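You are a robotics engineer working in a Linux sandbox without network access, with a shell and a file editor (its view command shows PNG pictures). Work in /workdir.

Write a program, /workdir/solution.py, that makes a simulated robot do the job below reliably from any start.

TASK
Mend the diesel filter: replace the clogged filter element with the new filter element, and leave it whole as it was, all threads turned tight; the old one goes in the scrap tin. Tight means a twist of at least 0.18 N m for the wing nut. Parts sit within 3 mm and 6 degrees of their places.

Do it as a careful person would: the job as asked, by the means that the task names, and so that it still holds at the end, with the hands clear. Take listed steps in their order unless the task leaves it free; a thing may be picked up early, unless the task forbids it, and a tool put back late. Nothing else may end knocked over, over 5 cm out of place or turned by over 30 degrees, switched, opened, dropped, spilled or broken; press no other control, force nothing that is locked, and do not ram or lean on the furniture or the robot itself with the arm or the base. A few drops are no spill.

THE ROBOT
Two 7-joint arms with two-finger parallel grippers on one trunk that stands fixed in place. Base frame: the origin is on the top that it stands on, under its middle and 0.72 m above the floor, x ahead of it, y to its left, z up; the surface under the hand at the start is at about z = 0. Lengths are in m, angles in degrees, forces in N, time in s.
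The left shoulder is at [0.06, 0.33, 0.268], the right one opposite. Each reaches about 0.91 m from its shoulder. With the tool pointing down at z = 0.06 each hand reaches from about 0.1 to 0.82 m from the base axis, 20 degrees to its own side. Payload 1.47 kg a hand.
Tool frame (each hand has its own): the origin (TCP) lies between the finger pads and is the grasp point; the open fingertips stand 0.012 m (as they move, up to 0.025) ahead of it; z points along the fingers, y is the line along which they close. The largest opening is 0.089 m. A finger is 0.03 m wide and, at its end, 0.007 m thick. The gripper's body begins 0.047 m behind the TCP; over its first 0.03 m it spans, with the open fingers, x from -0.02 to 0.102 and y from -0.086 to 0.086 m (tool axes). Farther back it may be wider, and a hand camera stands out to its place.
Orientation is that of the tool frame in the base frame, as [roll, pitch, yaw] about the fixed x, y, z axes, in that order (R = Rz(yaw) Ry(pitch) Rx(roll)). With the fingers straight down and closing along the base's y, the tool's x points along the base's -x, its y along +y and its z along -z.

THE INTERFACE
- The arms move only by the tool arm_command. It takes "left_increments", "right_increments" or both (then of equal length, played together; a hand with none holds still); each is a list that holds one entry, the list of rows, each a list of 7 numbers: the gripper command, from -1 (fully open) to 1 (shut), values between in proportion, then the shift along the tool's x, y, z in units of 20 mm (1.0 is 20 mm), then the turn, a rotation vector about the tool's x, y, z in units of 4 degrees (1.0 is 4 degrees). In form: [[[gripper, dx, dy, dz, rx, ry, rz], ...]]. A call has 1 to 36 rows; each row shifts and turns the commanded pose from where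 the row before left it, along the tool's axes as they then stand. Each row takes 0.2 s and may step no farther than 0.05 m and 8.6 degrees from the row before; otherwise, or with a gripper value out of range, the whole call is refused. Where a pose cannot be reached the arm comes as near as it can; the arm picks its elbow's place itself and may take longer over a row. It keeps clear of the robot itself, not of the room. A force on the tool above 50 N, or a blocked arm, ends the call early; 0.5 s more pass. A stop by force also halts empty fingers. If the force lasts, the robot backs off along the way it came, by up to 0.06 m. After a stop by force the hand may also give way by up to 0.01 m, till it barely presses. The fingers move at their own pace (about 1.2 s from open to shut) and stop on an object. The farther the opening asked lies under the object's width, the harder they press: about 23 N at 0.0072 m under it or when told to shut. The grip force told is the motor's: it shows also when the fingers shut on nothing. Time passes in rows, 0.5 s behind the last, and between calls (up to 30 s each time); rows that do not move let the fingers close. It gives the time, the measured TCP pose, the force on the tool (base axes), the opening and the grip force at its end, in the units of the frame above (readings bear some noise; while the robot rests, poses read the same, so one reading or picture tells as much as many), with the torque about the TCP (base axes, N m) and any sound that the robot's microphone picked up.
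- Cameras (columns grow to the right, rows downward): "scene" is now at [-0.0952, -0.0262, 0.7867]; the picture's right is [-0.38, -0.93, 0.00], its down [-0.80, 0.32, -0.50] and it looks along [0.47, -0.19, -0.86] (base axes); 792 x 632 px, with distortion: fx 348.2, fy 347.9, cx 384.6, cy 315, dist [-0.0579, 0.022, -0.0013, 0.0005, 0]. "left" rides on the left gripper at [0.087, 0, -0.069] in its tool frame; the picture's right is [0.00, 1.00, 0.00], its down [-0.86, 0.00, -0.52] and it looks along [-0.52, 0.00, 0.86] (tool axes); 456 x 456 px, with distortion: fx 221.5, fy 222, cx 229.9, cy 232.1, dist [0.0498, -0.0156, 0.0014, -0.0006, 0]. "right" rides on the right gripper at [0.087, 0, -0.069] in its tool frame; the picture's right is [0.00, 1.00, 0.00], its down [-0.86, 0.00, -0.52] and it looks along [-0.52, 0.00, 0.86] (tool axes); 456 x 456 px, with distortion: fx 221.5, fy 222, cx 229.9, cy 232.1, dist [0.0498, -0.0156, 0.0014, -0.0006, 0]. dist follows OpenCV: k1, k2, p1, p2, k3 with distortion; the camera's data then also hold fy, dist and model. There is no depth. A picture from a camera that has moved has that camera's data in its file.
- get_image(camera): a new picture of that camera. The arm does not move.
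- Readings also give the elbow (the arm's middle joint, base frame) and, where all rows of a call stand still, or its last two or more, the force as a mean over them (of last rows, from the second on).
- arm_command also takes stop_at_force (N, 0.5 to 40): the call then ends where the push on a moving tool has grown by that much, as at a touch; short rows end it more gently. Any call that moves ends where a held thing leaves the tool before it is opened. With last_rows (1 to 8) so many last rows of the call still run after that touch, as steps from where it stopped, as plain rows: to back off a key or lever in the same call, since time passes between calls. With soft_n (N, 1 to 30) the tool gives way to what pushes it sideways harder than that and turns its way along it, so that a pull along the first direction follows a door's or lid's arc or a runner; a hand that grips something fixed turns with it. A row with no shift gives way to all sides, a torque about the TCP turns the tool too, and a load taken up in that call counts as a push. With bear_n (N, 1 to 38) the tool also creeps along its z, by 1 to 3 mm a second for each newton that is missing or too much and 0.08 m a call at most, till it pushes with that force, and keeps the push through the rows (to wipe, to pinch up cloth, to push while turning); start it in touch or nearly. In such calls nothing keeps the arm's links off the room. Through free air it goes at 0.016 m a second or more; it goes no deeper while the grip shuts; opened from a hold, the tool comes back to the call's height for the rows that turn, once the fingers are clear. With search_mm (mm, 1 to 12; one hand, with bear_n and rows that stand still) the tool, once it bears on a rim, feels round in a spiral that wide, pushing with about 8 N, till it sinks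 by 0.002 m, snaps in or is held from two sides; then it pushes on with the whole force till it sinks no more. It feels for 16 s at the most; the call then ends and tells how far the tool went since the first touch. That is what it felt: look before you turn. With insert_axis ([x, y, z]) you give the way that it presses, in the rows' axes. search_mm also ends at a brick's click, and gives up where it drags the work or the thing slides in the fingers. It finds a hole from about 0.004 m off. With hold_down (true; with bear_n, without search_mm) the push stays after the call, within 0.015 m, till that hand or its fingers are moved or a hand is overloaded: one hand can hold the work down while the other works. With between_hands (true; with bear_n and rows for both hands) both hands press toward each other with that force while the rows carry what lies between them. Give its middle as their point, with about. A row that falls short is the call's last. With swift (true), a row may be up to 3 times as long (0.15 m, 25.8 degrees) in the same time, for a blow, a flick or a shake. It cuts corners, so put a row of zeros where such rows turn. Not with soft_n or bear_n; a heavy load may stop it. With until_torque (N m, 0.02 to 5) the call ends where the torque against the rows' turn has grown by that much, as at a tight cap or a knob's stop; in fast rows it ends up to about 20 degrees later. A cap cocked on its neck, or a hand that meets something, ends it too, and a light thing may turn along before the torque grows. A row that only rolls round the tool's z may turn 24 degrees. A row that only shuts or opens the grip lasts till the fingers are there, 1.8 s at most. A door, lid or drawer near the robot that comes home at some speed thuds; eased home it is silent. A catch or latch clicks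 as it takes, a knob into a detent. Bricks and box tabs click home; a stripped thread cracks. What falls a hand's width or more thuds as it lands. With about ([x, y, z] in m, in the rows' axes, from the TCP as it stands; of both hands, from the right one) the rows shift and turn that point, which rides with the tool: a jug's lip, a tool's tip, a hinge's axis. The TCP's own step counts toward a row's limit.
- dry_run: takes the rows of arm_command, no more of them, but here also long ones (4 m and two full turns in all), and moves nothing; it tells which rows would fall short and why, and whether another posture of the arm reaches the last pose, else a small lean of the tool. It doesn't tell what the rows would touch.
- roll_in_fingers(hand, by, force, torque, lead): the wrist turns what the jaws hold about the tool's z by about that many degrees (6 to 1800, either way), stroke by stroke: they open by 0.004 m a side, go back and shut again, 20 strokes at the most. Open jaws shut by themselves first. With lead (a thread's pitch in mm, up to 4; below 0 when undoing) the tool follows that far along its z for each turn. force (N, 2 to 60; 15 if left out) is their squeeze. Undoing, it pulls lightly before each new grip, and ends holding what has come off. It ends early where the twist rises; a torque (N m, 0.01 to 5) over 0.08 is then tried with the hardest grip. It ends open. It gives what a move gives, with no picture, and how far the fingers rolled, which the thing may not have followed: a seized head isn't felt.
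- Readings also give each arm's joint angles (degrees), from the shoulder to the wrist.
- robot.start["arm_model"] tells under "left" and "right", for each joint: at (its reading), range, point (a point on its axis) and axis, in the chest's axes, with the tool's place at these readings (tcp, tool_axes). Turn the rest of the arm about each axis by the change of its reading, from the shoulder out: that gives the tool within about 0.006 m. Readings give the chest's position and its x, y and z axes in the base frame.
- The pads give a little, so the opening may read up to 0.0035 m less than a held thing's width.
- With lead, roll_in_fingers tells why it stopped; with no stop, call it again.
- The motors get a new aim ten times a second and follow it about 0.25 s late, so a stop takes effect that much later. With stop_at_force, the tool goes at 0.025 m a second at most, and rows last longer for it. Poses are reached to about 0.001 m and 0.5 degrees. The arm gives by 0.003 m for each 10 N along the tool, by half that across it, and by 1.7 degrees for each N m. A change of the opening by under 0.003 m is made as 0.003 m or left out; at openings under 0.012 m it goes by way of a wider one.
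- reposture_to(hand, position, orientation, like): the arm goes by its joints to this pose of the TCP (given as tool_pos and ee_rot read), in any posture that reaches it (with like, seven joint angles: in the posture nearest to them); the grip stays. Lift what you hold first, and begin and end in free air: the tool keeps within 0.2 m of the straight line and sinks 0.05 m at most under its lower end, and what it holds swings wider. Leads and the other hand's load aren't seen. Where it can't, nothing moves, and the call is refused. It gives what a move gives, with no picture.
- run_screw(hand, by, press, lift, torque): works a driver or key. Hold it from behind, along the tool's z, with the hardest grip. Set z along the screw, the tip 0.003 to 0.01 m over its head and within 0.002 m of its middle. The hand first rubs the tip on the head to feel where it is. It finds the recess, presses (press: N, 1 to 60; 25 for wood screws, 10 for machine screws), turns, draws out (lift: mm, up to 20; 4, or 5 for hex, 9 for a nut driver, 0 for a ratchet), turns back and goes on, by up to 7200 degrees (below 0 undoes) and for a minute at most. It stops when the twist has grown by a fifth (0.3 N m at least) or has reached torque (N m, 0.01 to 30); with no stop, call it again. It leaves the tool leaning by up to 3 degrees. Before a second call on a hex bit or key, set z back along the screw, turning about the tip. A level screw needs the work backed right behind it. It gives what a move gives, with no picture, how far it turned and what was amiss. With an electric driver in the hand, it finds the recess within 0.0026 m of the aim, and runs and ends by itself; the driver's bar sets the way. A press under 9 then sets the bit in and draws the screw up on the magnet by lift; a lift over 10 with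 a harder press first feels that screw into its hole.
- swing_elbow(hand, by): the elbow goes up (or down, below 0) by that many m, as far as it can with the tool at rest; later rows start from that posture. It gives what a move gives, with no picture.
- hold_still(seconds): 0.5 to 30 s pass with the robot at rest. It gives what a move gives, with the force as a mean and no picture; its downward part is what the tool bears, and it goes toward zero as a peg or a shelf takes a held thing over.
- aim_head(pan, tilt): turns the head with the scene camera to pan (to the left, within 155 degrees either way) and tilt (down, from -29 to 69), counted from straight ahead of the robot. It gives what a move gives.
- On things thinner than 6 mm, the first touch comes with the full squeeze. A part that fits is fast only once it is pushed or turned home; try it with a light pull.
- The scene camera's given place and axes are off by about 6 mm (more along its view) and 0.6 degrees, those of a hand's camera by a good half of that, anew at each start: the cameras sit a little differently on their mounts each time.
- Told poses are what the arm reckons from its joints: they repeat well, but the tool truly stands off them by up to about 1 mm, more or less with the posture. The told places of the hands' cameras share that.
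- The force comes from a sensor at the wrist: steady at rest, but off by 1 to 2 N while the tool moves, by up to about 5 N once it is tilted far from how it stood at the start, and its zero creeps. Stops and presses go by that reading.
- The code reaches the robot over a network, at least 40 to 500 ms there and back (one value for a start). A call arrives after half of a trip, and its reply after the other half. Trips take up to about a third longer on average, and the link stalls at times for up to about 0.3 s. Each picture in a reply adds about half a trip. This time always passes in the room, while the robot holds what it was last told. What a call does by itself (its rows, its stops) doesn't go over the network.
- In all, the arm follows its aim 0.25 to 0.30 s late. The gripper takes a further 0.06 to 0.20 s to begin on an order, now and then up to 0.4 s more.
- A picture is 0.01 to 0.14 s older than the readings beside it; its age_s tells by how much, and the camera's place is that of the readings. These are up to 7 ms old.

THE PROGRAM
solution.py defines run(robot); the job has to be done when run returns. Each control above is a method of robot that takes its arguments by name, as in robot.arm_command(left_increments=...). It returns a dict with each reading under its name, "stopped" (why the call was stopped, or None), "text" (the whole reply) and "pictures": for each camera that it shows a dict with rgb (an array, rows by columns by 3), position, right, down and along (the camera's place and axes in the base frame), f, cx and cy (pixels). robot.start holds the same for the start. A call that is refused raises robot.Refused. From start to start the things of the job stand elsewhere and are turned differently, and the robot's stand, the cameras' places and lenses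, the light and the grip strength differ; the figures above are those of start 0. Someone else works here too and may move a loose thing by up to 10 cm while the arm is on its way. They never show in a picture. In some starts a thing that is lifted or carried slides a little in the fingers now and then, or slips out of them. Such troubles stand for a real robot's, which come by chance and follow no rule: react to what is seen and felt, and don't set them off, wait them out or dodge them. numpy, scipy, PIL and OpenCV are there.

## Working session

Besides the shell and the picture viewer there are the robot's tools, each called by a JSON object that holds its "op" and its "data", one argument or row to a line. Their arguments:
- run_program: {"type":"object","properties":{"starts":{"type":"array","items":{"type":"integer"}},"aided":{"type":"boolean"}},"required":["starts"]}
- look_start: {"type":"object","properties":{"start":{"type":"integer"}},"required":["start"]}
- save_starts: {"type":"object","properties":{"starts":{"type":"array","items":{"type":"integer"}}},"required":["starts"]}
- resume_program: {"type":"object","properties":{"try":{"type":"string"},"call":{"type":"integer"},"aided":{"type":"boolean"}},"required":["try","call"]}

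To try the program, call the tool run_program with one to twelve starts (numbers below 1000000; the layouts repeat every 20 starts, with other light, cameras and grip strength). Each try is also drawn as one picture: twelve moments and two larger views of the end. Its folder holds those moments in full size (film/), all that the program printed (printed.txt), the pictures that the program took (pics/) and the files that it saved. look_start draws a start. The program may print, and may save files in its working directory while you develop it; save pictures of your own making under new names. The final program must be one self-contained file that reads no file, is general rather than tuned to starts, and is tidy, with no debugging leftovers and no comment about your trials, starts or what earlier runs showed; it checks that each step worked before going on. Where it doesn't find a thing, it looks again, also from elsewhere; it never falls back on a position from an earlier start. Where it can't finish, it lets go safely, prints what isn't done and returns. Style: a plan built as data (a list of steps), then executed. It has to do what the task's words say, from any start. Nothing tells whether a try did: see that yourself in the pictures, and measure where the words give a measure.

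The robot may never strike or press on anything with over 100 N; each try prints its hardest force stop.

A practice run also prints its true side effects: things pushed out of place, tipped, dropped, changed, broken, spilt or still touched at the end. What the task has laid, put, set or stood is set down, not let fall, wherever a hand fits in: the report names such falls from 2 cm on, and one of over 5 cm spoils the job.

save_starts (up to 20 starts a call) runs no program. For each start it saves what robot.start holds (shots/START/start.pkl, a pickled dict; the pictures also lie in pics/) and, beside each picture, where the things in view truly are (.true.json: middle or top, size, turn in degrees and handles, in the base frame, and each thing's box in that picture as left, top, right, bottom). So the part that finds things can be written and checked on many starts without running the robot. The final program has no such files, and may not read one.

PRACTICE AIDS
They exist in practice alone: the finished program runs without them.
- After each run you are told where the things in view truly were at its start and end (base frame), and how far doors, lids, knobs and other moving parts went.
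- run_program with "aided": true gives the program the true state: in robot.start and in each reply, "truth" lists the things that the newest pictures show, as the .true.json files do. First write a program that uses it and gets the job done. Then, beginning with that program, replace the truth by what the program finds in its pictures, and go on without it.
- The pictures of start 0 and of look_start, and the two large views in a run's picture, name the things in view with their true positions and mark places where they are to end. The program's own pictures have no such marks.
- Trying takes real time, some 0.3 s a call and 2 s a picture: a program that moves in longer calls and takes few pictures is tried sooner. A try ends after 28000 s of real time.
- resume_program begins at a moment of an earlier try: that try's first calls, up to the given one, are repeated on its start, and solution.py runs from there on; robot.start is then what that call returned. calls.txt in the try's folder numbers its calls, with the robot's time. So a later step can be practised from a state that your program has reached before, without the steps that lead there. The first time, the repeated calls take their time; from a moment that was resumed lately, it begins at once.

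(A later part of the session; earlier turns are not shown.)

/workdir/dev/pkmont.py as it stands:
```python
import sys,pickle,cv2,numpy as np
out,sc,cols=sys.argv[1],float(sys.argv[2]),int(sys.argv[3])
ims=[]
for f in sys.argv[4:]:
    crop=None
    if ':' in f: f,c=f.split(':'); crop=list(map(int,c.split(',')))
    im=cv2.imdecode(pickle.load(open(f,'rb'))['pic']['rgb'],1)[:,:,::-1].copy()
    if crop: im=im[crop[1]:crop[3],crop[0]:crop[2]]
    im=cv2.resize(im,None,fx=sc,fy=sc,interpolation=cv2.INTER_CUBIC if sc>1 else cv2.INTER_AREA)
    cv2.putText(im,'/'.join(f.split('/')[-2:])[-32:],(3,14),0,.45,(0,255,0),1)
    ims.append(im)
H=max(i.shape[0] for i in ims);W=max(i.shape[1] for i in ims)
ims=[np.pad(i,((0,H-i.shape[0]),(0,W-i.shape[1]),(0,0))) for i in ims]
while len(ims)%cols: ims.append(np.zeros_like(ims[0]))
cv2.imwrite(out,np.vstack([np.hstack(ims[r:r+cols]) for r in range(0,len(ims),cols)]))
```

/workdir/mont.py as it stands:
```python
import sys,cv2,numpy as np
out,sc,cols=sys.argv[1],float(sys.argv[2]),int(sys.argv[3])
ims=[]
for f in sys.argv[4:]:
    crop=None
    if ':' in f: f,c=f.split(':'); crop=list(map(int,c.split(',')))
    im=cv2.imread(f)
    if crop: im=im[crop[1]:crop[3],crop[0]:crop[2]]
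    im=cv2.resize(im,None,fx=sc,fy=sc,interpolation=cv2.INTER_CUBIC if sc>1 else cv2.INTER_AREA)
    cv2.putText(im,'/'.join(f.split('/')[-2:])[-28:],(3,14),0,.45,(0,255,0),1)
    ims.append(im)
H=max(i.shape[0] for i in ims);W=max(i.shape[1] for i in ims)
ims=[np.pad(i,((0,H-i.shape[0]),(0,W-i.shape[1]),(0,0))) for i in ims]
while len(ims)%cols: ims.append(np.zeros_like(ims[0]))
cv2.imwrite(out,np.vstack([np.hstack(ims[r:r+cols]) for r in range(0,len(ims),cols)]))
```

{"op": "run_program", "data": {
  "starts": [23,25,30,36,38,41],
  "aided": true
}}

```text
start 23: the program ran to its end; ended at 253 s after 173 calls; force stops 0; side effects: none; picture: runs/012_start23/film.png
truly, at the start (base frame, m): new filter element middle [0.564, -0.033, 0.026], turned -104.0 degrees; filter cover middle [0.35, 0.141, 0.106], turned -90.0 degrees; copper washer middle [0.35, 0.141, 0.143], turned -90.0 degrees; wing nut middle [0.35, 0.141, 0.157], turned -90.0 degrees; scrap tin middle [0.251, -0.037, 0.033], turned 30.0 degrees; filter body middle [0.35, 0.141, 0.084], turned -90.0 degrees; thick short bolt middle [0.502, 0.369, 0.011], turned 67.0 degrees; small nut middle [0.526, 0.387, 0.007], turned -30.0 degrees; thin short bolt middle [0.528, 0.405, 0.009], turned 105.0 degrees; small nut middle [0.542, 0.376, 0.007], turned -50.0 degrees; filter board middle [0.35, 0.066, 0.008], turned -90.0 degrees; big nut middle [0.519, 0.421, 0.009], turned -70.0 degrees; rubber seal middle [0.371, -0.159, 0.033], turned -90.0 degrees; flat washer middle [0.553, 0.393, 0.005], turned -90.0 degrees; rubber seal middle [0.429, -0.159, 0.033], turned -90.0 degrees; big nut middle [0.545, 0.427, 0.009], turned -90.0 degrees
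truly, at the end (base frame, m): new filter element middle [0.429, 0.091, 0.05], turned -152.0 degrees; pressure plate middle [0.45, 0.144, 0.022], turned 90.0 degrees; filter cover middle [0.355, 0.01, 0.05], turned -90.0 degrees; copper washer middle [0.427, 0.024, 0.018], turned -90.0 degrees; wing nut middle [0.269, 0.139, 0.027], turned 180.0 degrees; clogged filter element middle [0.251, -0.037, 0.054], turned -90.0 degrees; scrap tin middle [0.251, -0.037, 0.033], turned 30.0 degrees; filter body middle [0.35, 0.141, 0.084], turned -90.0 degrees; filter board middle [0.35, 0.066, 0.008], turned -90.0 degrees; rubber seal middle [0.429, -0.159, 0.033], turned -90.0 degrees; rubber seal middle [0.371, -0.159, 0.033], turned -90.0 degrees; rubber seal middle [0.313, -0.159, 0.033], turned -90.0 degrees; rubber seal middle [0.255, -0.159, 0.033], turned -90.0 degrees; thick short bolt middle [0.502, 0.369, 0.011], turned 67.0 degrees; small nut middle [0.542, 0.376, 0.007], turned -50.0 degrees; dust ring middle [0.429, -0.239, 0.033], turned -90.0 degrees
[30] hub [0.3503 0.141  0.182 ]
[35] first [0.02 0.02 0.  ] [ 0.1 -0.2 -0.2]
[90] pull 7 [ 0.4  0.6 -5.7] 0.0039
[99] pull 8 [ 0.3 -0.3 -0.3] 0.0039
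[100] park nut 0.0132 [-0.082 -0.002  0.   ] 0
[121] park washer 0.0126 [ 0.076 -0.116  0.   ] 0
[144] park cover 0.0127 [ 0.005 -0.131  0.   ] 0
[166] park plate 0.0121 [0.099 0.003 0.   ] -180
[230] inhand new lying_grip [13.5 -0.1 22.2] was [13.5 -0.1 22.2] tilt 90 w 0.0521 F [ 0.  -0.6  0.2]
[232] stand at 0.0131 [0.43291064 0.09188889 0.        ] -180 0.0606498455927664
[242] inhand new turned [13.6  0.1 21.4] was [13.5 -0.1 22.2] tilt 180 w 0.0521 F [ 0.3 -0.8 -0.3]
[244] inhand new standing [13.5  0.1 21.3] was [13.5 -0.1 22.2] tilt 180 w 0.0521 F [ 0.3 -0.5 -0.9]
{'name': 'new filter element', 'centre': [0.429, 0.091, 0.05], 'size': [0.052, 0.052, 0.07], 'yaw': -152.0, 'tilt': 180, 'foot_top_z': [0.015, 0.085]}
TILTED {'name': 'new filter element', 'centre': [0.429, 0.091, 0.05], 'size': [0.052, 0.052, 0.07], 'yaw': -152.0, 'tilt': 180, 'foot_top_z': [0.015, 0.085]}
GAVE UP

start 25: the program ran to its end; ended at 413 s after 280 calls; force stops 0; side effects: none; picture: runs/012_start25/film.png
truly, at the start (base frame, m): new filter element middle [0.437, -0.025, 0.05], turned 175.0 degrees; filter cover middle [0.35, 0.091, 0.106], turned -90.0 degrees; copper washer middle [0.35, 0.091, 0.143], turned -90.0 degrees; wing nut middle [0.35, 0.091, 0.157], turned -90.0 degrees; scrap tin middle [0.19, -0.065, 0.028], turned 114.0 degrees; filter body middle [0.35, 0.091, 0.084], turned -90.0 degrees; rubber seal middle [0.371, -0.209, 0.033], turned -90.0 degrees; rubber seal middle [0.429, -0.209, 0.033], turned -90.0 degrees; filter board middle [0.35, 0.016, 0.008], turned -90.0 degrees; rubber seal middle [0.313, -0.209, 0.033], turned -90.0 degrees; rubber seal middle [0.255, -0.209, 0.033], turned -90.0 degrees; thick short bolt middle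 [0.502, 0.319, 0.011], turned 67.0 degrees
truly, at the end (base frame, m): new filter element middle [0.35, 0.092, 0.07], turned 174.0 degrees; filter cover middle [0.35, 0.091, 0.106], turned -91.0 degrees; copper washer middle [0.35, 0.091, 0.142], turned -91.0 degrees; wing nut middle [0.35, 0.091, 0.157], turned -107.0 degrees; clogged filter element middle [0.165, -0.051, 0.047], turned -89.0 degrees; scrap tin middle [0.167, -0.048, 0.025], turned 93.0 degrees; filter body middle [0.35, 0.091, 0.084], turned -91.0 degrees; filter board middle [0.35, 0.016, 0.008], turned -90.0 degrees; thick short bolt middle [0.502, 0.319, 0.011], turned 67.0 degrees; rubber seal middle [0.371, -0.209, 0.033], turned -90.0 degrees; rubber seal middle [0.313, -0.209, 0.033], turned -90.0 degrees; rubber seal middle [0.429, -0.209, 0.033], turned -90.0 degrees; rubber seal middle [0.255, -0.209, 0.033], turned -90.0 degrees; small nut middle [0.526, 0.337, 0.007], turned -30.0 degrees; small nut middle [0.542, 0.326, 0.007], turned -50.0 degrees; thin short bolt middle [0.528, 0.355, 0.009], turned 105.0 degrees
[32] hub [0.3503 0.0909 0.1819]
[36] first [-0.03  0.03 -0.04] [-3.1 -0.6  0.8]
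  [91] OFF [-0.5 -0.3 -1.9] 0.2 [-1.6  1.5 -3.4]
[92] pull 7 [-2.1  1.8 -3.4] 0.0041
[101] pull 8 [-0.2  0.1 -0.5] 0.0041
[101] MOVED scrap tin [0.19, -0.065, 0.028] 114.0 9 -> [0.17, -0.052, 0.026] 97.0 9 hand [0.3501 0.0906 0.1918]
[102] park nut 0.0132 [-0.082 -0.002  0.   ] 0
[123] park washer 0.0127 [-0.092 -0.084  0.   ] 0
[146] park cover 0.0127 [-0.027 -0.131  0.   ] 0
[167] park plate 0.0121 [0.099 0.011 0.   ] -180
  [281] OFF [1.7 1.  0. ] 0.2 [-0.4  0.2 -1.5]
   tight washer 0.0014999999999999875
  [396] TEXT stopped in row 8 (right hand): the torque grew by the amount asked; the commanded pose is now the measured one [0.3503 0.0909 0.1822] 0.0041
  [403] OFF [0. 0. 0.] 0.9 [-0.5 -1.   0.7]
  [405] OFF [ 0.  -0.1  0. ] 0.8 [-0.2  1.5  0.3]
  [406] OFF [-0.1 -0.2  0. ] 0.8 [0.5 1.4 0.2]
[407] tight 9 5 -108.30000000000001 [ 0.23 -0.09  0.28] [0.3503 0.0906 0.1822]
{'name': 'filter body', 'centre': [0.35, 0.091, 0.084], 'size': [0.14, 0.09, 0.138], 'yaw': -91.0, 'tilt': 0, 'foot_top_z': [0.015, 0.153]} {'name': 'wing nut', 'centre': [0.35, 0.091, 0.157], 'size': [0.049, 0.021, 0.024], 'yaw': -107.0, 'tilt': 0, 'foot_top_z': [0.145, 0.169]}

start 30: the program ran to its end; ended at 502 s after 324 calls; force stops 0; side effects: none; picture: runs/012_start30/film.png
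truly, at the start (base frame, m): new filter element middle [0.519, -0.09, 0.035], turned -49.0 degrees; filter cover middle [0.35, 0.091, 0.106], turned -90.0 degrees; copper washer middle [0.35, 0.091, 0.143], turned -90.0 degrees; wing nut middle [0.35, 0.091, 0.157], turned -90.0 degrees; scrap tin middle [0.393, -0.088, 0.033], turned 22.0 degrees; rubber seal middle [0.371, -0.209, 0.033], turned -90.0 degrees; rubber seal middle [0.429, -0.209, 0.033], turned -90.0 degrees; rubber seal middle [0.313, -0.209, 0.033], turned -90.0 degrees; filter board middle [0.35, 0.016, 0.008], turned -90.0 degrees; rubber seal middle [0.255, -0.209, 0.033], turned -90.0 degrees; filter body middle [0.35, 0.091, 0.084], turned -90.0 degrees; dust ring middle [0.371, -0.289, 0.033], turned -90.0 degrees; dust ring middle [0.429, -0.289, 0.033], turned -90.0 degrees; dust ring middle [0.313, -0.289, 0.033], turned -90.0 degrees; dust ring middle [0.255, -0.289, 0.033], turned -90.0 degrees; lorry joint cross middle [0.33, -0.436, 0.094], turned -90.0 degrees
truly, at the end (base frame, m): new filter element middle [0.351, 0.091, 0.07], turned -49.0 degrees; filter cover middle [0.351, 0.091, 0.106], turned -90.0 degrees; copper washer middle [0.35, 0.091, 0.142], turned -73.0 degrees; wing nut middle [0.35, 0.091, 0.157], turned -105.0 degrees; clogged filter element middle [0.393, -0.088, 0.054], turned -90.0 degrees; scrap tin middle [0.393, -0.088, 0.033], turned 22.0 degrees; filter body middle [0.35, 0.091, 0.084], turned -90.0 degrees; filter board middle [0.35, 0.016, 0.008], turned -90.0 degrees; thick short bolt middle [0.502, 0.319, 0.011], turned 67.0 degrees; rubber seal middle [0.371, -0.209, 0.033], turned -90.0 degrees; rubber seal middle [0.313, -0.209, 0.033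], turned -90.0 degrees; rubber seal middle [0.429, -0.209, 0.033], turned -90.0 degrees; rubber seal middle [0.255, -0.209, 0.033], turned -90.0 degrees; small nut middle [0.526, 0.337, 0.007], turned -30.0 degrees; small nut middle [0.542, 0.326, 0.007], turned -50.0 degrees; thin short bolt middle [0.528, 0.355, 0.009], turned 105.0 degrees
hand washer lifted [-0.5  0.  50.8] was [-0.3 -0.1 22.4] tilt 0 w 0.0289 F [0.2 0.3 0. ]
[131] park washer 0.0127 [-0.092 -0.084  0.   ] 0
  [137] TEXT stopped in row 1 (right hand): the held thing left the tool; the commanded pose is now the measured one [0.3454 0.0861 0.1937] 0.0
[137] STOPPED carrying washer [0.3454 0.0861 0.1937] 0.0
[137] inhand washer stopped [-4.6  4.7 50.7] was [-0.3 -0.1 22.4] tilt 0 w 0.0 F [ 0.   0.4 -0.3]
[137] LOST washer stopped [0.3454 0.0861 0.1937] {'name': 'copper washer', 'centre': [0.35, 0.091, 0.143], 'size': [0.03, 0.029, 0.005], 'yaw': -90.0, 'tilt': 0, 'foot_top_z': [0.14, 0.145]}
[142] LIES {'name': 'copper washer', 'centre': [0.35, 0.091, 0.143], 'size': [0.03, 0.029, 0.005], 'yaw': -90.0, 'tilt': 0, 'foot_top_z': [0.14, 0.145]} body [0.35  0.091 0.084]
[153] park washer 0.0127 [-0.092 -0.084  0.   ] 0
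[179] park cover 0.0123 [-0.075 -0.147  0.   ] 0
[205] park plate 0.0121 [0.099 0.003 0.   ] -180
  [330] TEXT stopped in row 4 (right hand): the held thing left the tool; the commanded pose is now the measured one [ 0.2742 -0.0559  0.1707] 0.0
[330] STOPPED carrying cover [ 0.2742 -0.0559  0.1707] 0.0
[330] inhand cover stopped [ -2.4   0.3 120.7] was [ 0.2  0.1 49.4] tilt 0 w 0.0 F [0.2 0.1 0.3]
[330] LOST cover stopped [ 0.2742 -0.0559  0.1707] {'name': 'filter cover', 'centre': [0.277, -0.055, 0.05], 'size': [0.08, 0.08, 0.069], 'yaw': -90.0, 'tilt': 0, 'foot_top_z': [0.015, 0.084]}
[335] LIES {'name': 'filter cover', 'centre': [0.277, -0.055, 0.05], 'size': [0.08, 0.08, 0.069], 'yaw': -90.0, 'tilt': 0, 'foot_top_z': [0.015, 0.084]} body [0.35  0.091 0.084]
[377] blocked washer [0.3503 0.0914 0.1766] [0.4 0.2 0.1]
[380] blocked washer [0.3508 0.0928 0.1776] [0.5 0.2 0.1]
[383] blocked washer [0.3503 0.0922 0.1758] [ 0.4 -0.4  0. ]
[387] inhand washer in [-0.5 -0.2 22.9] was [-0.4  0.1 22.5] tilt 11 w 0.0289 F [ 1.3  0.5 -0.4]
  [485] TEXT stopped in row 8 (right hand): the torque grew by the amount asked; the commanded pose is now the measured one [0.3497 0.0909 0.1833] 0.004
  [490] OFF [0. 0. 0.] 0.8 [ 0.4 -0.2  0.3]
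  [494] OFF [0. 0. 0.] 0.9 [0.9 0.3 0.4]
[495] tight 9 4 -105.80000000000001 [-0.08  0.07  0.27] [0.3497 0.0909 0.1833]
{'name': 'filter body', 'centre': [0.35, 0.091, 0.084], 'size': [0.14, 0.09, 0.138], 'yaw': -90.0, 'tilt': 0, 'foot_top_z': [0.015, 0.153]} {'name': 'wing nut', 'centre': [0.35, 0.091, 0.157], 'size': [0.049, 0.021, 0.024], 'yaw': -105.0, 'tilt': 0, 'foot_top_z': [0.145, 0.169]}

start 36: the program ran to its end; ended at 270 s after 173 calls; force stops 0; side effects: none; picture: runs/012_start36/film.png
truly, at the start (base frame, m): new filter element middle [0.499, -0.116, 0.025], turned -87.0 degrees; filter cover middle [0.3, 0.091, 0.106], turned -90.0 degrees; copper washer middle [0.3, 0.091, 0.143], turned -90.0 degrees; wing nut middle [0.3, 0.091, 0.157], turned -90.0 degrees; scrap tin middle [0.21, -0.095, 0.033], turned -81.0 degrees; thick short bolt middle [0.452, 0.319, 0.011], turned 67.0 degrees; rubber seal middle [0.379, -0.209, 0.033], turned -90.0 degrees; rubber seal middle [0.321, -0.209, 0.033], turned -90.0 degrees; small nut middle [0.476, 0.337, 0.007], turned -30.0 degrees; thin short bolt middle [0.478, 0.355, 0.009], turned 105.0 degrees; small nut middle [0.492, 0.326, 0.007], turned -50.0 degrees; big nut middle [0.469, 0.371, 0.009], turned -70.0 degrees; rubber seal middle [0.263, -0.209, 0.033], turned -90.0 degrees; filter body middle [0.3, 0.091, 0.084], turned -90.0 degrees; flat washer middle [0.503, 0.343, 0.005], turned -90.0 degrees; big nut middle [0.495, 0.377, 0.009], turned -90.0 degrees
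truly, at the end (base frame, m): new filter element middle [0.376, 0.043, 0.05], turned -15.0 degrees; pressure plate middle [0.4, 0.094, 0.022], turned 90.0 degrees; filter cover middle [0.313, -0.04, 0.05], turned -90.0 degrees; copper washer middle [0.376, -0.025, 0.018], turned -90.0 degrees; wing nut middle [0.219, 0.089, 0.027], turned 180.0 degrees; clogged filter element middle [0.211, -0.094, 0.054], turned -90.0 degrees; scrap tin middle [0.21, -0.095, 0.033], turned -81.0 degrees; filter body middle [0.3, 0.091, 0.084], turned -90.0 degrees; filter board middle [0.3, 0.016, 0.008], turned -90.0 degrees; rubber seal middle [0.379, -0.209, 0.033], turned -90.0 degrees; rubber seal middle [0.321, -0.209, 0.033], turned -90.0 degrees; rubber seal middle [0.263, -0.209, 0.033], turned -90.0 degrees; thick short bolt middle [0.452, 0.319, 0.011], turned 67.0 degrees; rubber seal middle [0.205, -0.209, 0.033], turned -90.0 degrees; small nut middle [0.492, 0.326, 0.007], turned -50.0 degrees; dust ring middle [0.379, -0.289, 0.033], turned -90.0 degrees
[32] hub [0.3    0.0912 0.1816]
[36] first [ 0.02  0.09 -0.02] [0.7 0.  0. ]
  [90] OFF [ 0.2  0.2 -1.9] 0.2 [ 0.9  1.7 -5.2]
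[91] pull 7 [ 0.4  0.7 -5.9] 0.0041
[101] pull 8 [ 0.1  0.3 -0.4] 0.0041
[102] park nut 0.0132 [-0.082 -0.002  0.   ] 0
[126] park washer 0.0126 [ 0.076 -0.116  0.   ] 0
[151] park cover 0.0127 [ 0.013 -0.131  0.   ] 0
[175] park plate 0.0121 [0.099 0.003 0.   ] -180
  [194] OFF [ 1.4 -0.4 -1.1] 0.1 [ 0.5  0.3 -0.3]
[245] inhand new lying_grip [13.7  0.9 22.5] was [13.7  0.9 22.5] tilt 90 w 0.0505 F [ 0.9 -0.9  0.2]
[248] stand at 0.0131 [0.38295446 0.04290342 0.        ] -180 0.061098201404014334
[258] inhand new turned [12.7  0.7 22.8] was [13.7  0.9 22.5] tilt 178 w 0.05 F [ 0.6  0.6 -0.7]
[260] inhand new standing [11.8 -0.  22.7] was [13.7  0.9 22.5] tilt 178 w 0.05 F [ 0.4  0.6 -0.6]
{'name': 'new filter element', 'centre': [0.376, 0.043, 0.05], 'size': [0.052, 0.052, 0.07], 'yaw': -15.0, 'tilt': 180, 'foot_top_z': [0.015, 0.085]}
TILTED {'name': 'new filter element', 'centre': [0.376, 0.043, 0.05], 'size': [0.052, 0.052, 0.07], 'yaw': -15.0, 'tilt': 180, 'foot_top_z': [0.015, 0.085]}
GAVE UP

start 38: the program ran to its end; ended at 467 s after 304 calls; force stops 0; side effects: none; picture: runs/012_start38/film.png
truly, at the start (base frame, m): new filter element middle [0.452, 0.013, 0.05], turned -66.0 degrees; filter cover middle [0.35, 0.191, 0.106], turned -90.0 degrees; copper washer middle [0.35, 0.191, 0.143], turned -90.0 degrees; wing nut middle [0.35, 0.191, 0.157], turned -90.0 degrees; scrap tin middle [0.235, 0.022, 0.033], turned 98.0 degrees; thick short bolt middle [0.502, 0.419, 0.011], turned 67.0 degrees; big nut middle [0.519, 0.471, 0.009], turned -70.0 degrees; thin short bolt middle [0.528, 0.455, 0.009], turned 105.0 degrees; small nut middle [0.526, 0.437, 0.007], turned -30.0 degrees; big nut middle [0.545, 0.477, 0.009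], turned -90.0 degrees; small nut middle [0.542, 0.426, 0.007], turned -50.0 degrees; flat washer middle [0.553, 0.443, 0.005], turned -90.0 degrees; ball stud middle [0.594, 0.462, 0.016], turned to -0.0 degrees (shut 0.0, open 22.0); bolt nut middle [0.611, 0.52, 0.012], turned -94.0 degrees; ball joint middle [0.63, 0.447, 0.014], turned 122.0 degrees; long bright bolt middle [0.638, 0.494, 0.013], turned 86.0 degrees
truly, at the end (base frame, m): filter cover middle [0.351, 0.191, 0.106], turned -90.0 degrees; copper washer middle [0.35, 0.192, 0.142], turned 80.0 degrees; wing nut middle [0.35, 0.191, 0.157], turned -107.0 degrees; clogged filter element middle [0.235, 0.022, 0.054], turned -90.0 degrees; scrap tin middle [0.235, 0.022, 0.033], turned 98.0 degrees; filter body middle [0.35, 0.191, 0.084], turned -90.0 degrees; filter board middle [0.35, 0.116, 0.008], turned -90.0 degrees; thick short bolt middle [0.502, 0.419, 0.011], turned 67.0 degrees; rubber seal middle [0.371, -0.109, 0.033], turned -90.0 degrees; rubber seal middle [0.313, -0.109, 0.033], turned -90.0 degrees; rubber seal middle [0.429, -0.109, 0.033], turned -90.0 degrees; rubber seal middle [0.255, -0.109, 0.033], turned -90.0 degrees; small nut middle [0.526, 0.437, 0.007], turned -30.0 degrees; small nut middle [0.542, 0.426, 0.007], turned -50.0 degrees; thin short bolt middle [0.528, 0.455, 0.009], turned 105.0 degrees; flat washer middle [0.553, 0.443, 0.005], turned -90.0 degrees
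truly, parts that move: ball stud turns from 0 (shut) to 22 (open) degrees: -0 at the start, -0 to -0 on the way, -0 at the end
[34] hub [0.3506 0.1908 0.1819]
[39] first [-0.1   0.03 -0.03] [-2.6 -0.8  0.6]
  [95] OFF [ 0.3 -0.5 -2.1] 0.2 [ 0.8  1.7 -4.5]
[96] pull 7 [ 0.4  1.1 -5.7] 0.0041
[106] pull 8 [ 0.1  0.6 -0.5] 0.0041
[107] park nut 0.0132 [-0.082 -0.002  0.   ] 0
[130] park washer 0.0125 [-0.004 -0.148  0.   ] 0
[155] park cover 0.0056 [-0.091 -0.067  0.   ] 0
[178] park plate 0.0121 [0.099 0.003 0.   ] -180
  [245] TEXT heard: thud | stopped in row 5 (right hand): the held thing left the tool; the commanded pose is now the measured one [0.3911 0.1202 0.243 ] 0.0118
[245] STOPPED carrying new [0.3911 0.1202 0.243 ] 0.0118
[245] inhand new stopped [-31.7 -52.8 193.1] was [ 0.6  0.3 40.6] tilt 0 w 0.0118 F [ 0.3  0.6 -0.1]
[245] LOST new stopped [0.3911 0.1202 0.243 ] {'name': 'new filter element', 'centre': [0.423, 0.067, 0.05], 'size': [0.052, 0.052, 0.07], 'yaw': -85.0, 'tilt': 0, 'foot_top_z': [0.015, 0.085]}
[249] LIES {'name': 'new filter element', 'centre': [0.423, 0.067, 0.05], 'size': [0.052, 0.052, 0.07], 'yaw': -85.0, 'tilt': 0, 'foot_top_z': [0.015, 0.085]} body [0.35  0.191 0.084]
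  [447] TEXT stopped in row 8 (right hand): the torque grew by the amount asked; the commanded pose is now the measured one [0.3501 0.1908 0.182 ] 0.0041
  [447] OFF [0. 0. 0.] 0.8 [ 0.3  0.4 -0.1]
  [449] OFF [0. 0. 0.] 0.8 [0.5 0.6 0.1]
  [453] OFF [-0.1  0.3  0. ] 0.8 [0.2 0.4 0.1]
  [455] OFF [-0.1  0.3  0. ] 1.1 [0.1 0.4 0. ]
  [457] OFF [0.  0.3 0. ] 1.0 [0.8 0.8 0. ]
  [459] OFF [-0.1  0.3  0. ] 1.2 [ 0.3 -0.8  0.8]
[460] tight 9 6 -108.60000000000001 [ 0.18 -0.08  0.34] [0.35  0.191 0.182]
{'name': 'filter body', 'centre': [0.35, 0.191, 0.084], 'size': [0.14, 0.09, 0.138], 'yaw': -90.0, 'tilt': 0, 'foot_top_z': [0.015, 0.153]} {'name': 'wing nut', 'centre': [0.35, 0.191, 0.157], 'size': [0.049, 0.021, 0.024], 'yaw': -107.0, 'tilt': 0, 'foot_top_z': [0.145, 0.169]}

start 41: the program ran to its end; ended at 174 s after 110 calls; force stops 0; side effects: none; picture: runs/012_start41/film.png
truly, at the start (base frame, m): new filter element middle [0.514, -0.031, 0.025], turned -86.0 degrees; filter cover middle [0.3, 0.141, 0.106], turned -90.0 degrees; copper washer middle [0.3, 0.141, 0.143], turned -90.0 degrees; wing nut middle [0.3, 0.141, 0.157], turned -90.0 degrees; scrap tin middle [0.143, -0.044, 0.028], turned 94.0 degrees; filter body middle [0.3, 0.141, 0.084], turned -90.0 degrees; thick short bolt middle [0.452, 0.369, 0.011], turned 67.0 degrees; small nut middle [0.476, 0.387, 0.007], turned -30.0 degrees; thin short bolt middle [0.478, 0.405, 0.009], turned 105.0 degrees; small nut middle [0.492, 0.376, 0.007], turned -50.0 degrees; big nut middle [0.469, 0.421, 0.009], turned -70.0 degrees; flat washer middle [0.503, 0.393, 0.005], turned -90.0 degrees; rubber seal middle [0.321, -0.159, 0.033], turned -90.0 degrees; big nut middle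 [0.495, 0.427, 0.009], turned -90.0 degrees; rubber seal middle [0.263, -0.159, 0.033], turned -90.0 degrees; rubber seal middle [0.379, -0.159, 0.033], turned -90.0 degrees
truly, at the end (base frame, m): new filter element middle [0.514, -0.031, 0.025], turned -86.0 degrees; filter cover middle [0.3, 0.141, 0.106], turned -90.0 degrees; copper washer middle [0.066, 0.078, 0.003], turned -26.0 degrees; wing nut middle [0.218, 0.139, 0.027], turned -180.0 degrees; scrap tin middle [0.125, -0.042, 0.026], turned 90.0 degrees; filter body middle [0.3, 0.141, 0.084], turned -90.0 degrees; filter board middle [0.3, 0.066, 0.008], turned -90.0 degrees; rubber seal middle [0.379, -0.159, 0.033], turned -90.0 degrees; rubber seal middle [0.321, -0.159, 0.033], turned -90.0 degrees; rubber seal middle [0.263, -0.159, 0.033], turned -90.0 degrees; rubber seal middle [0.205, -0.159, 0.033], turned -90.0 degrees; dust ring middle [0.379, -0.239, 0.033], turned -90.0 degrees; dust ring middle [0.321, -0.239, 0.033], turned -90.0 degrees; dust ring middle [0.263, -0.239, 0.033], turned -90.0 degrees; thick short bolt middle [0.452, 0.369, 0.011], turned 67.0 degrees; pebble middle [0.604, -0.166, 0.004], turned -71.0 degrees
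 OFF [-0.3 -0.2 -1.8] 0.2 [ 1.   1.7 -4.8]
[91] pull 7 [ 0.8  0.8 -6. ] 0.0038
[102] pull 8 [ 0.2  0.1 -0.4] 0.0038
[102] MOVED scrap tin [0.143, -0.044, 0.028] 94.0 12 -> [0.126, -0.042, 0.026] 90.0 10 hand [0.2998 0.1408 0.1918]
[102] park nut 0.0132 [-0.082 -0.002  0.   ] 0
[125] park washer 0.0127 [-0.092 -0.084  0.   ] 0
  [132] TEXT heard: thud | stopped in row 5 (right hand): the held thing left the tool; the commanded pose is now the measured one [0.2225 0.0684 0.1926] 0.0
[132] STOPPED carrying washer [0.2225 0.0684 0.1926] 0.0
[132] inhand washer stopped [155.5   6.  187.6] was [-0.5  0.2 22.4] tilt 6 w 0.0 F [ 0.3 -0.4 -0.2]
[132] LOST washer stopped [0.2225 0.0684 0.1926] {'name': 'copper washer', 'centre': [0.067, 0.075, 0.005], 'size': [0.03, 0.029, 0.005], 'yaw': -35.0, 'tilt': 6, 'foot_top_z': [0.0, 0.01]}
[137] LIES {'name': 'copper washer', 'centre': [0.066, 0.078, 0.003], 'size': [0.03, 0.029, 0.005], 'yaw': -26.0, 'tilt': 0, 'foot_top_z': [0.0, 0.005]} body [0.3   0.141 0.084]
  [145] TEXT right hand out of reach, approached as far as the arm can: row 2 (row 2: the arm would meet the robot's body; short by 0.003 m and 0.0 degrees) [0.0662 0.0773 0.0467] 0.0451
  [146] TEXT right hand out of reach, approached as far as the arm can: row 1 (row 1: the arm would meet the robot's body; short by 0.004 m and 0.0 degrees) [0.0659 0.0774 0.0469] 0.0451
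[147] LOST washer grip [0.066  0.0774 0.0468] {'name': 'copper washer', 'centre': [0.066, 0.078, 0.003], 'size': [0.03, 0.029, 0.005], 'yaw': -26.0, 'tilt': 0, 'foot_top_z': [0.0, 0.005]}
[154] LIES {'name': 'copper washer', 'centre': [0.066, 0.078, 0.003], 'size': [0.03, 0.029, 0.005], 'yaw': -26.0, 'tilt': 0, 'foot_top_z': [0.0, 0.005]} body [0.3   0.141 0.084]
  [162] TEXT right hand out of reach, approached as far as the arm can: row 2 (row 2: the arm would meet the robot's body; short by 0.003 m and 0.0 degrees) [0.0655 0.0787 0.0469] 0.0448
  [162] TEXT right hand out of reach, approached as far as the arm can: row 1 (row 1: the arm would meet the robot's body; short by 0.004 m and 0.0 degrees) [0.0656 0.0786 0.047 ] 0.0448
[164] LOST washer grip [0.0653 0.0784 0.0462] {'name': 'copper washer', 'centre': [0.066, 0.078, 0.003], 'size': [0.03, 0.029, 0.005], 'yaw': -26.0, 'tilt': 0, 'foot_top_z': [0.0, 0.005]}
[171] LIES {'name': 'copper washer', 'centre': [0.066, 0.078, 0.003], 'size': [0.03, 0.029, 0.005], 'yaw': -26.0, 'tilt': 0, 'foot_top_z': [0.0, 0.005]} body [0.3   0.141 0.084]
GAVE UP
```

```bash
cd /workdir
grep -v "OFF" runs/012_start30/printed.txt | cut -c1-200 | head -12; echo; grep -v OFF runs/012_start41/printed.txt | cut -c1-200 | head -12; ls runs/012_start30/*.pk runs/012_start41/*.pk| xargs -n1 basename | tr '\n' ' '; head -5 runs/012_start30/calls.txt; ls runs/012_start30
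```

```text
[35] hub [0.3503 0.0907 0.1817]
[40] first [-0.06  0.02 -0.01] [0.  0.3 0.4]
[96] pull 7 [ 0.3  0.9 -5.8] 0.004
[106] pull 8 [-0.1  0.4  0.2] 0.004
[107] park nut 0.0132 [-0.082 -0.002  0.   ] 0
[131] inhand washer lifted [-0.5  0.  50.8] was [-0.3 -0.1 22.4] tilt 0 w 0.0289 F [0.2 0.3 0. ]
[131] park washer 0.0127 [-0.092 -0.084  0.   ] 0
  [137] TEXT stopped in row 1 (right hand): the held thing left the tool; the commanded pose is now the measured one [0.3454 0.0861 0.1937] 0.0
[137] STOPPED carrying washer [0.3454 0.0861 0.1937] 0.0
[137] inhand washer stopped [-4.6  4.7 50.7] was [-0.3 -0.1 22.4] tilt 0 w 0.0 F [ 0.   0.4 -0.3]
[137] LOST washer stopped [0.3454 0.0861 0.1937] {'name': 'copper washer', 'centre': [0.35, 0.091, 0.143], 'size': [0.03, 0.029, 0.005], 'yaw': -90.0, 'tilt': 0, 'foot_top_z': [0.14, 0.145]}
[142] LIES {'name': 'copper washer', 'centre': [0.35, 0.091, 0.143], 'size': [0.03, 0.029, 0.005], 'yaw': -90.0, 'tilt': 0, 'foot_top_z': [0.14, 0.145]} body [0.35  0.091 0.084]

[31] hub [0.3002 0.1412 0.1816]
[36] first [-0.02  0.07  0.  ] [ 0.2 -0.7  0. ]
[91] pull 7 [ 0.8  0.8 -6. ] 0.0038
[102] pull 8 [ 0.2  0.1 -0.4] 0.0038
[102] MOVED scrap tin [0.143, -0.044, 0.028] 94.0 12 -> [0.126, -0.042, 0.026] 90.0 10 hand [0.2998 0.1408 0.1918]
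[102] park nut 0.0132 [-0.082 -0.002  0.   ] 0
[125] park washer 0.0127 [-0.092 -0.084  0.   ] 0
  [132] TEXT heard: thud | stopped in row 5 (right hand): the held thing left the tool; the commanded pose is now the measured one [0.2225 0.0684 0.1926] 0.0
[132] STOPPED carrying washer [0.2225 0.0684 0.1926] 0.0
[132] inhand washer stopped [155.5   6.  187.6] was [-0.5  0.2 22.4] tilt 6 w 0.0 F [ 0.3 -0.4 -0.2]
[132] LOST washer stopped [0.2225 0.0684 0.1926] {'name': 'copper washer', 'centre': [0.067, 0.075, 0.005], 'size': [0.03, 0.029, 0.005], 'yaw': -35.0, 'tilt': 6, 'foot_top_z': [0.0, 0.01]}
[137] LIES {'name': 'copper washer', 'centre': [0.066, 0.078, 0.003], 'size': [0.03, 0.029, 0.005], 'yaw': -26.0, 'tilt': 0, 'foot_top_z': [0.0, 0.005]} body [0.3   0.141 0.084]
000_survey0.pk 001_survey1.pk 002_survey2.pk 003_cal.pk 004_cal.pk 005_cal.pk 006_cal.pk 007_cal.pk 008_cal.pk 009_nut_around0.pk 010_nut_grip.pk 011_nut_lifted.pk 012_nut_over.pk 013_nut_low.pk 014_nut_put.pk 015_look.pk 016_washer_hover.pk 017_washer_around.pk 018_washer_grip.pk 019_washer_lifted.pk 020_washer_stopped.pk 021_lost_washer.pk 022_lost_washer.pk 023_lost_scene.pk 024_washer_hover.pk 025_washer_around.pk 026_washer_grip.pk 027_washer_lifted.pk 028_washer_over.pk 029_washer_low.pk 030_washer_put.pk 031_look.pk 032_cover_hover.pk 033_cover_around.pk 034_cover_grip.pk 035_cover_lifted.pk 036_cover_over.pk 037_cover_low.pk 038_cover_put.pk 039_look.pk 040_plate_hover.pk 041_plate_around.pk 042_plate_grip.pk 043_plate_lifted.pk 044_plate_over.pk 045_plate_low.pk 046_plate_put.pk 047_look.pk 048_tin.pk 049_old_hover.pk 050_old_around.pk 051_old_grip.pk 052_old_lifted.pk 053_tin.pk 054_old_over.pk 055_old_low.pk 056_old_put.pk 057_new_look.pk 058_new_high.pk 059_new_hover.pk 060_new_around.pk 061_new_grip.pk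 062_new_lifted.pk 063_new_pre.pk 064_new_in.pk 065_new_done.pk 066_plate_high.pk 067_plate_hover.pk 068_plate_around.pk 069_plate_grip.pk 070_plate_lifted.pk 071_plate_pre.pk 072_plate_in.pk 073_plate_done.pk 074_cover_high.pk 075_cover_hover.pk 076_cover_around.pk 077_cover_grip.pk 078_cover_stopped.pk 079_lost_cover.pk 080_lost_cover.pk 081_lost_scene.pk 082_cover_high.pk 083_cover_hover.pk 084_cover_around.pk 085_cover_grip.pk 086_cover_lifted.pk 087_cover_pre.pk 088_cover_in.pk 089_cover_done.pk 090_washer_high.pk 091_washer_hover.pk 092_washer_around.pk 093_washer_grip.pk 094_washer_lifted.pk 095_washer_pre.pk 096_washer_in.pk 097_washer_done.pk 098_nut_high.pk 099_nut_hover.pk 100_nut_around.pk 101_nut_grip.pk 102_nut_lifted.pk 103_nut_pre.pk 104_nut_in.pk 105_end.pk 106_end.pk 000_survey0.pk 001_survey1.pk 002_survey2.pk 003_cal.pk 004_cal.pk 005_cal.pk 006_cal.pk 007_cal.pk 008_cal.pk 009_nut_around0.pk 010_nut_grip.pk 011_nut_lifted.pk 012_nut_over.pk 013_nut_low.pk 014_nut_put.pk 015_look.pk 016_washer_hover.pk 017_washer_around.pk 018_washer_grip.pk 019_washer_lifted.pk 020_washer_stopped.pk 021_lost_washer.pk 022_lost_washer.pk 023_lost_scene.pk 024_washer_high.pk 025_washer_hover.pk 026_washer_around.pk 027_washer_grip.pk 028_lost_washer.pk 029_lost_washer.pk 030_lost_scene.pk 031_washer_high.pk 032_washer_hover.pk 033_washer_around.pk 034_washer_grip.pk 035_lost_washer.pk 036_lost_washer.pk 037_lost_scene.pk 038_end.pk 039_end.pk 1 3.6 s arm_command
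2 4.8 s arm_command
3 4.9 s get_image
4 6.4 s arm_command
5 6.6 s get_image
000_survey0.pk
001_survey1.pk
002_survey2.pk
003_cal.pk
004_cal.pk
005_cal.pk
006_cal.pk
007_cal.pk
008_cal.pk
009_nut_around0.pk
010_nut_grip.pk
011_nut_lifted.pk
012_nut_over.pk
013_nut_low.pk
014_nut_put.pk
015_look.pk
016_washer_hover.pk
017_washer_around.pk
018_washer_grip.pk
019_washer_lifted.pk
020_washer_stopped.pk
021_lost_washer.pk
022_lost_washer.pk
023_lost_scene.pk
024_washer_hover.pk
025_washer_around.pk
026_washer_grip.pk
027_washer_lifted.pk
028_washer_over.pk
029_washer_low.pk
030_washer_put.pk
031_look.pk
032_cover_hover.pk
033_cover_around.pk
034_cover_grip.pk
035_cover_lifted.pk
036_cover_over.pk
037_cover_low.pk
038_cover_put.pk
039_look.pk
040_plate_hover.pk
041_plate_around.pk
042_plate_grip.pk
043_plate_lifted.pk
044_plate_over.pk
045_plate_low.pk
046_plate_put.pk
047_look.pk
048_tin.pk
049_old_hover.pk
050_old_around.pk
051_old_grip.pk
052_old_lifted.pk
053_tin.pk
054_old_over.pk
055_old_low.pk
056_old_put.pk
057_new_look.pk
058_new_high.pk
059_new_hover.pk
060_new_around.pk
061_new_grip.pk
062_new_lifted.pk
063_new_pre.pk
064_new_in.pk
065_new_done.pk
066_plate_high.pk
067_plate_hover.pk
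068_plate_around.pk
069_plate_grip.pk
070_plate_lifted.pk
071_plate_pre.pk
072_plate_in.pk
073_plate_done.pk
074_cover_high.pk
075_cover_hover.pk
076_cover_around.pk
077_cover_grip.pk
078_cover_stopped.pk
079_lost_cover.pk
080_lost_cover.pk
081_lost_scene.pk
082_cover_high.pk
083_cover_hover.pk
084_cover_around.pk
085_cover_grip.pk
086_cover_lifted.pk
087_cover_pre.pk
088_cover_in.pk
089_cover_done.pk
090_washer_high.pk
091_washer_hover.pk
092_washer_around.pk
093_washer_grip.pk
094_washer_lifted.pk
095_washer_pre.pk
096_washer_in.pk
097_washer_done.pk
098_nut_high.pk
099_nut_hover.pk
100_nut_around.pk
101_nut_grip.pk
102_nut_lifted.pk
103_nut_pre.pk
104_nut_in.pk
105_end.pk
106_end.pk
calls.txt
film
film.png
pics
printed.txt
solution.py
```

```bash
cd /workdir; python3 mont.py pics/m1.png 0.8 5 $(for i in $(seq 0 19); do echo shots/$i/pics/000_right.png; done); python3 dev/pkmont.py pics/m2.png 0.8 6 runs/012_start*/000_*.pk runs/012_start*/001_*.pk runs/012_start*/002_*.pk
```

```text
(no output)
```

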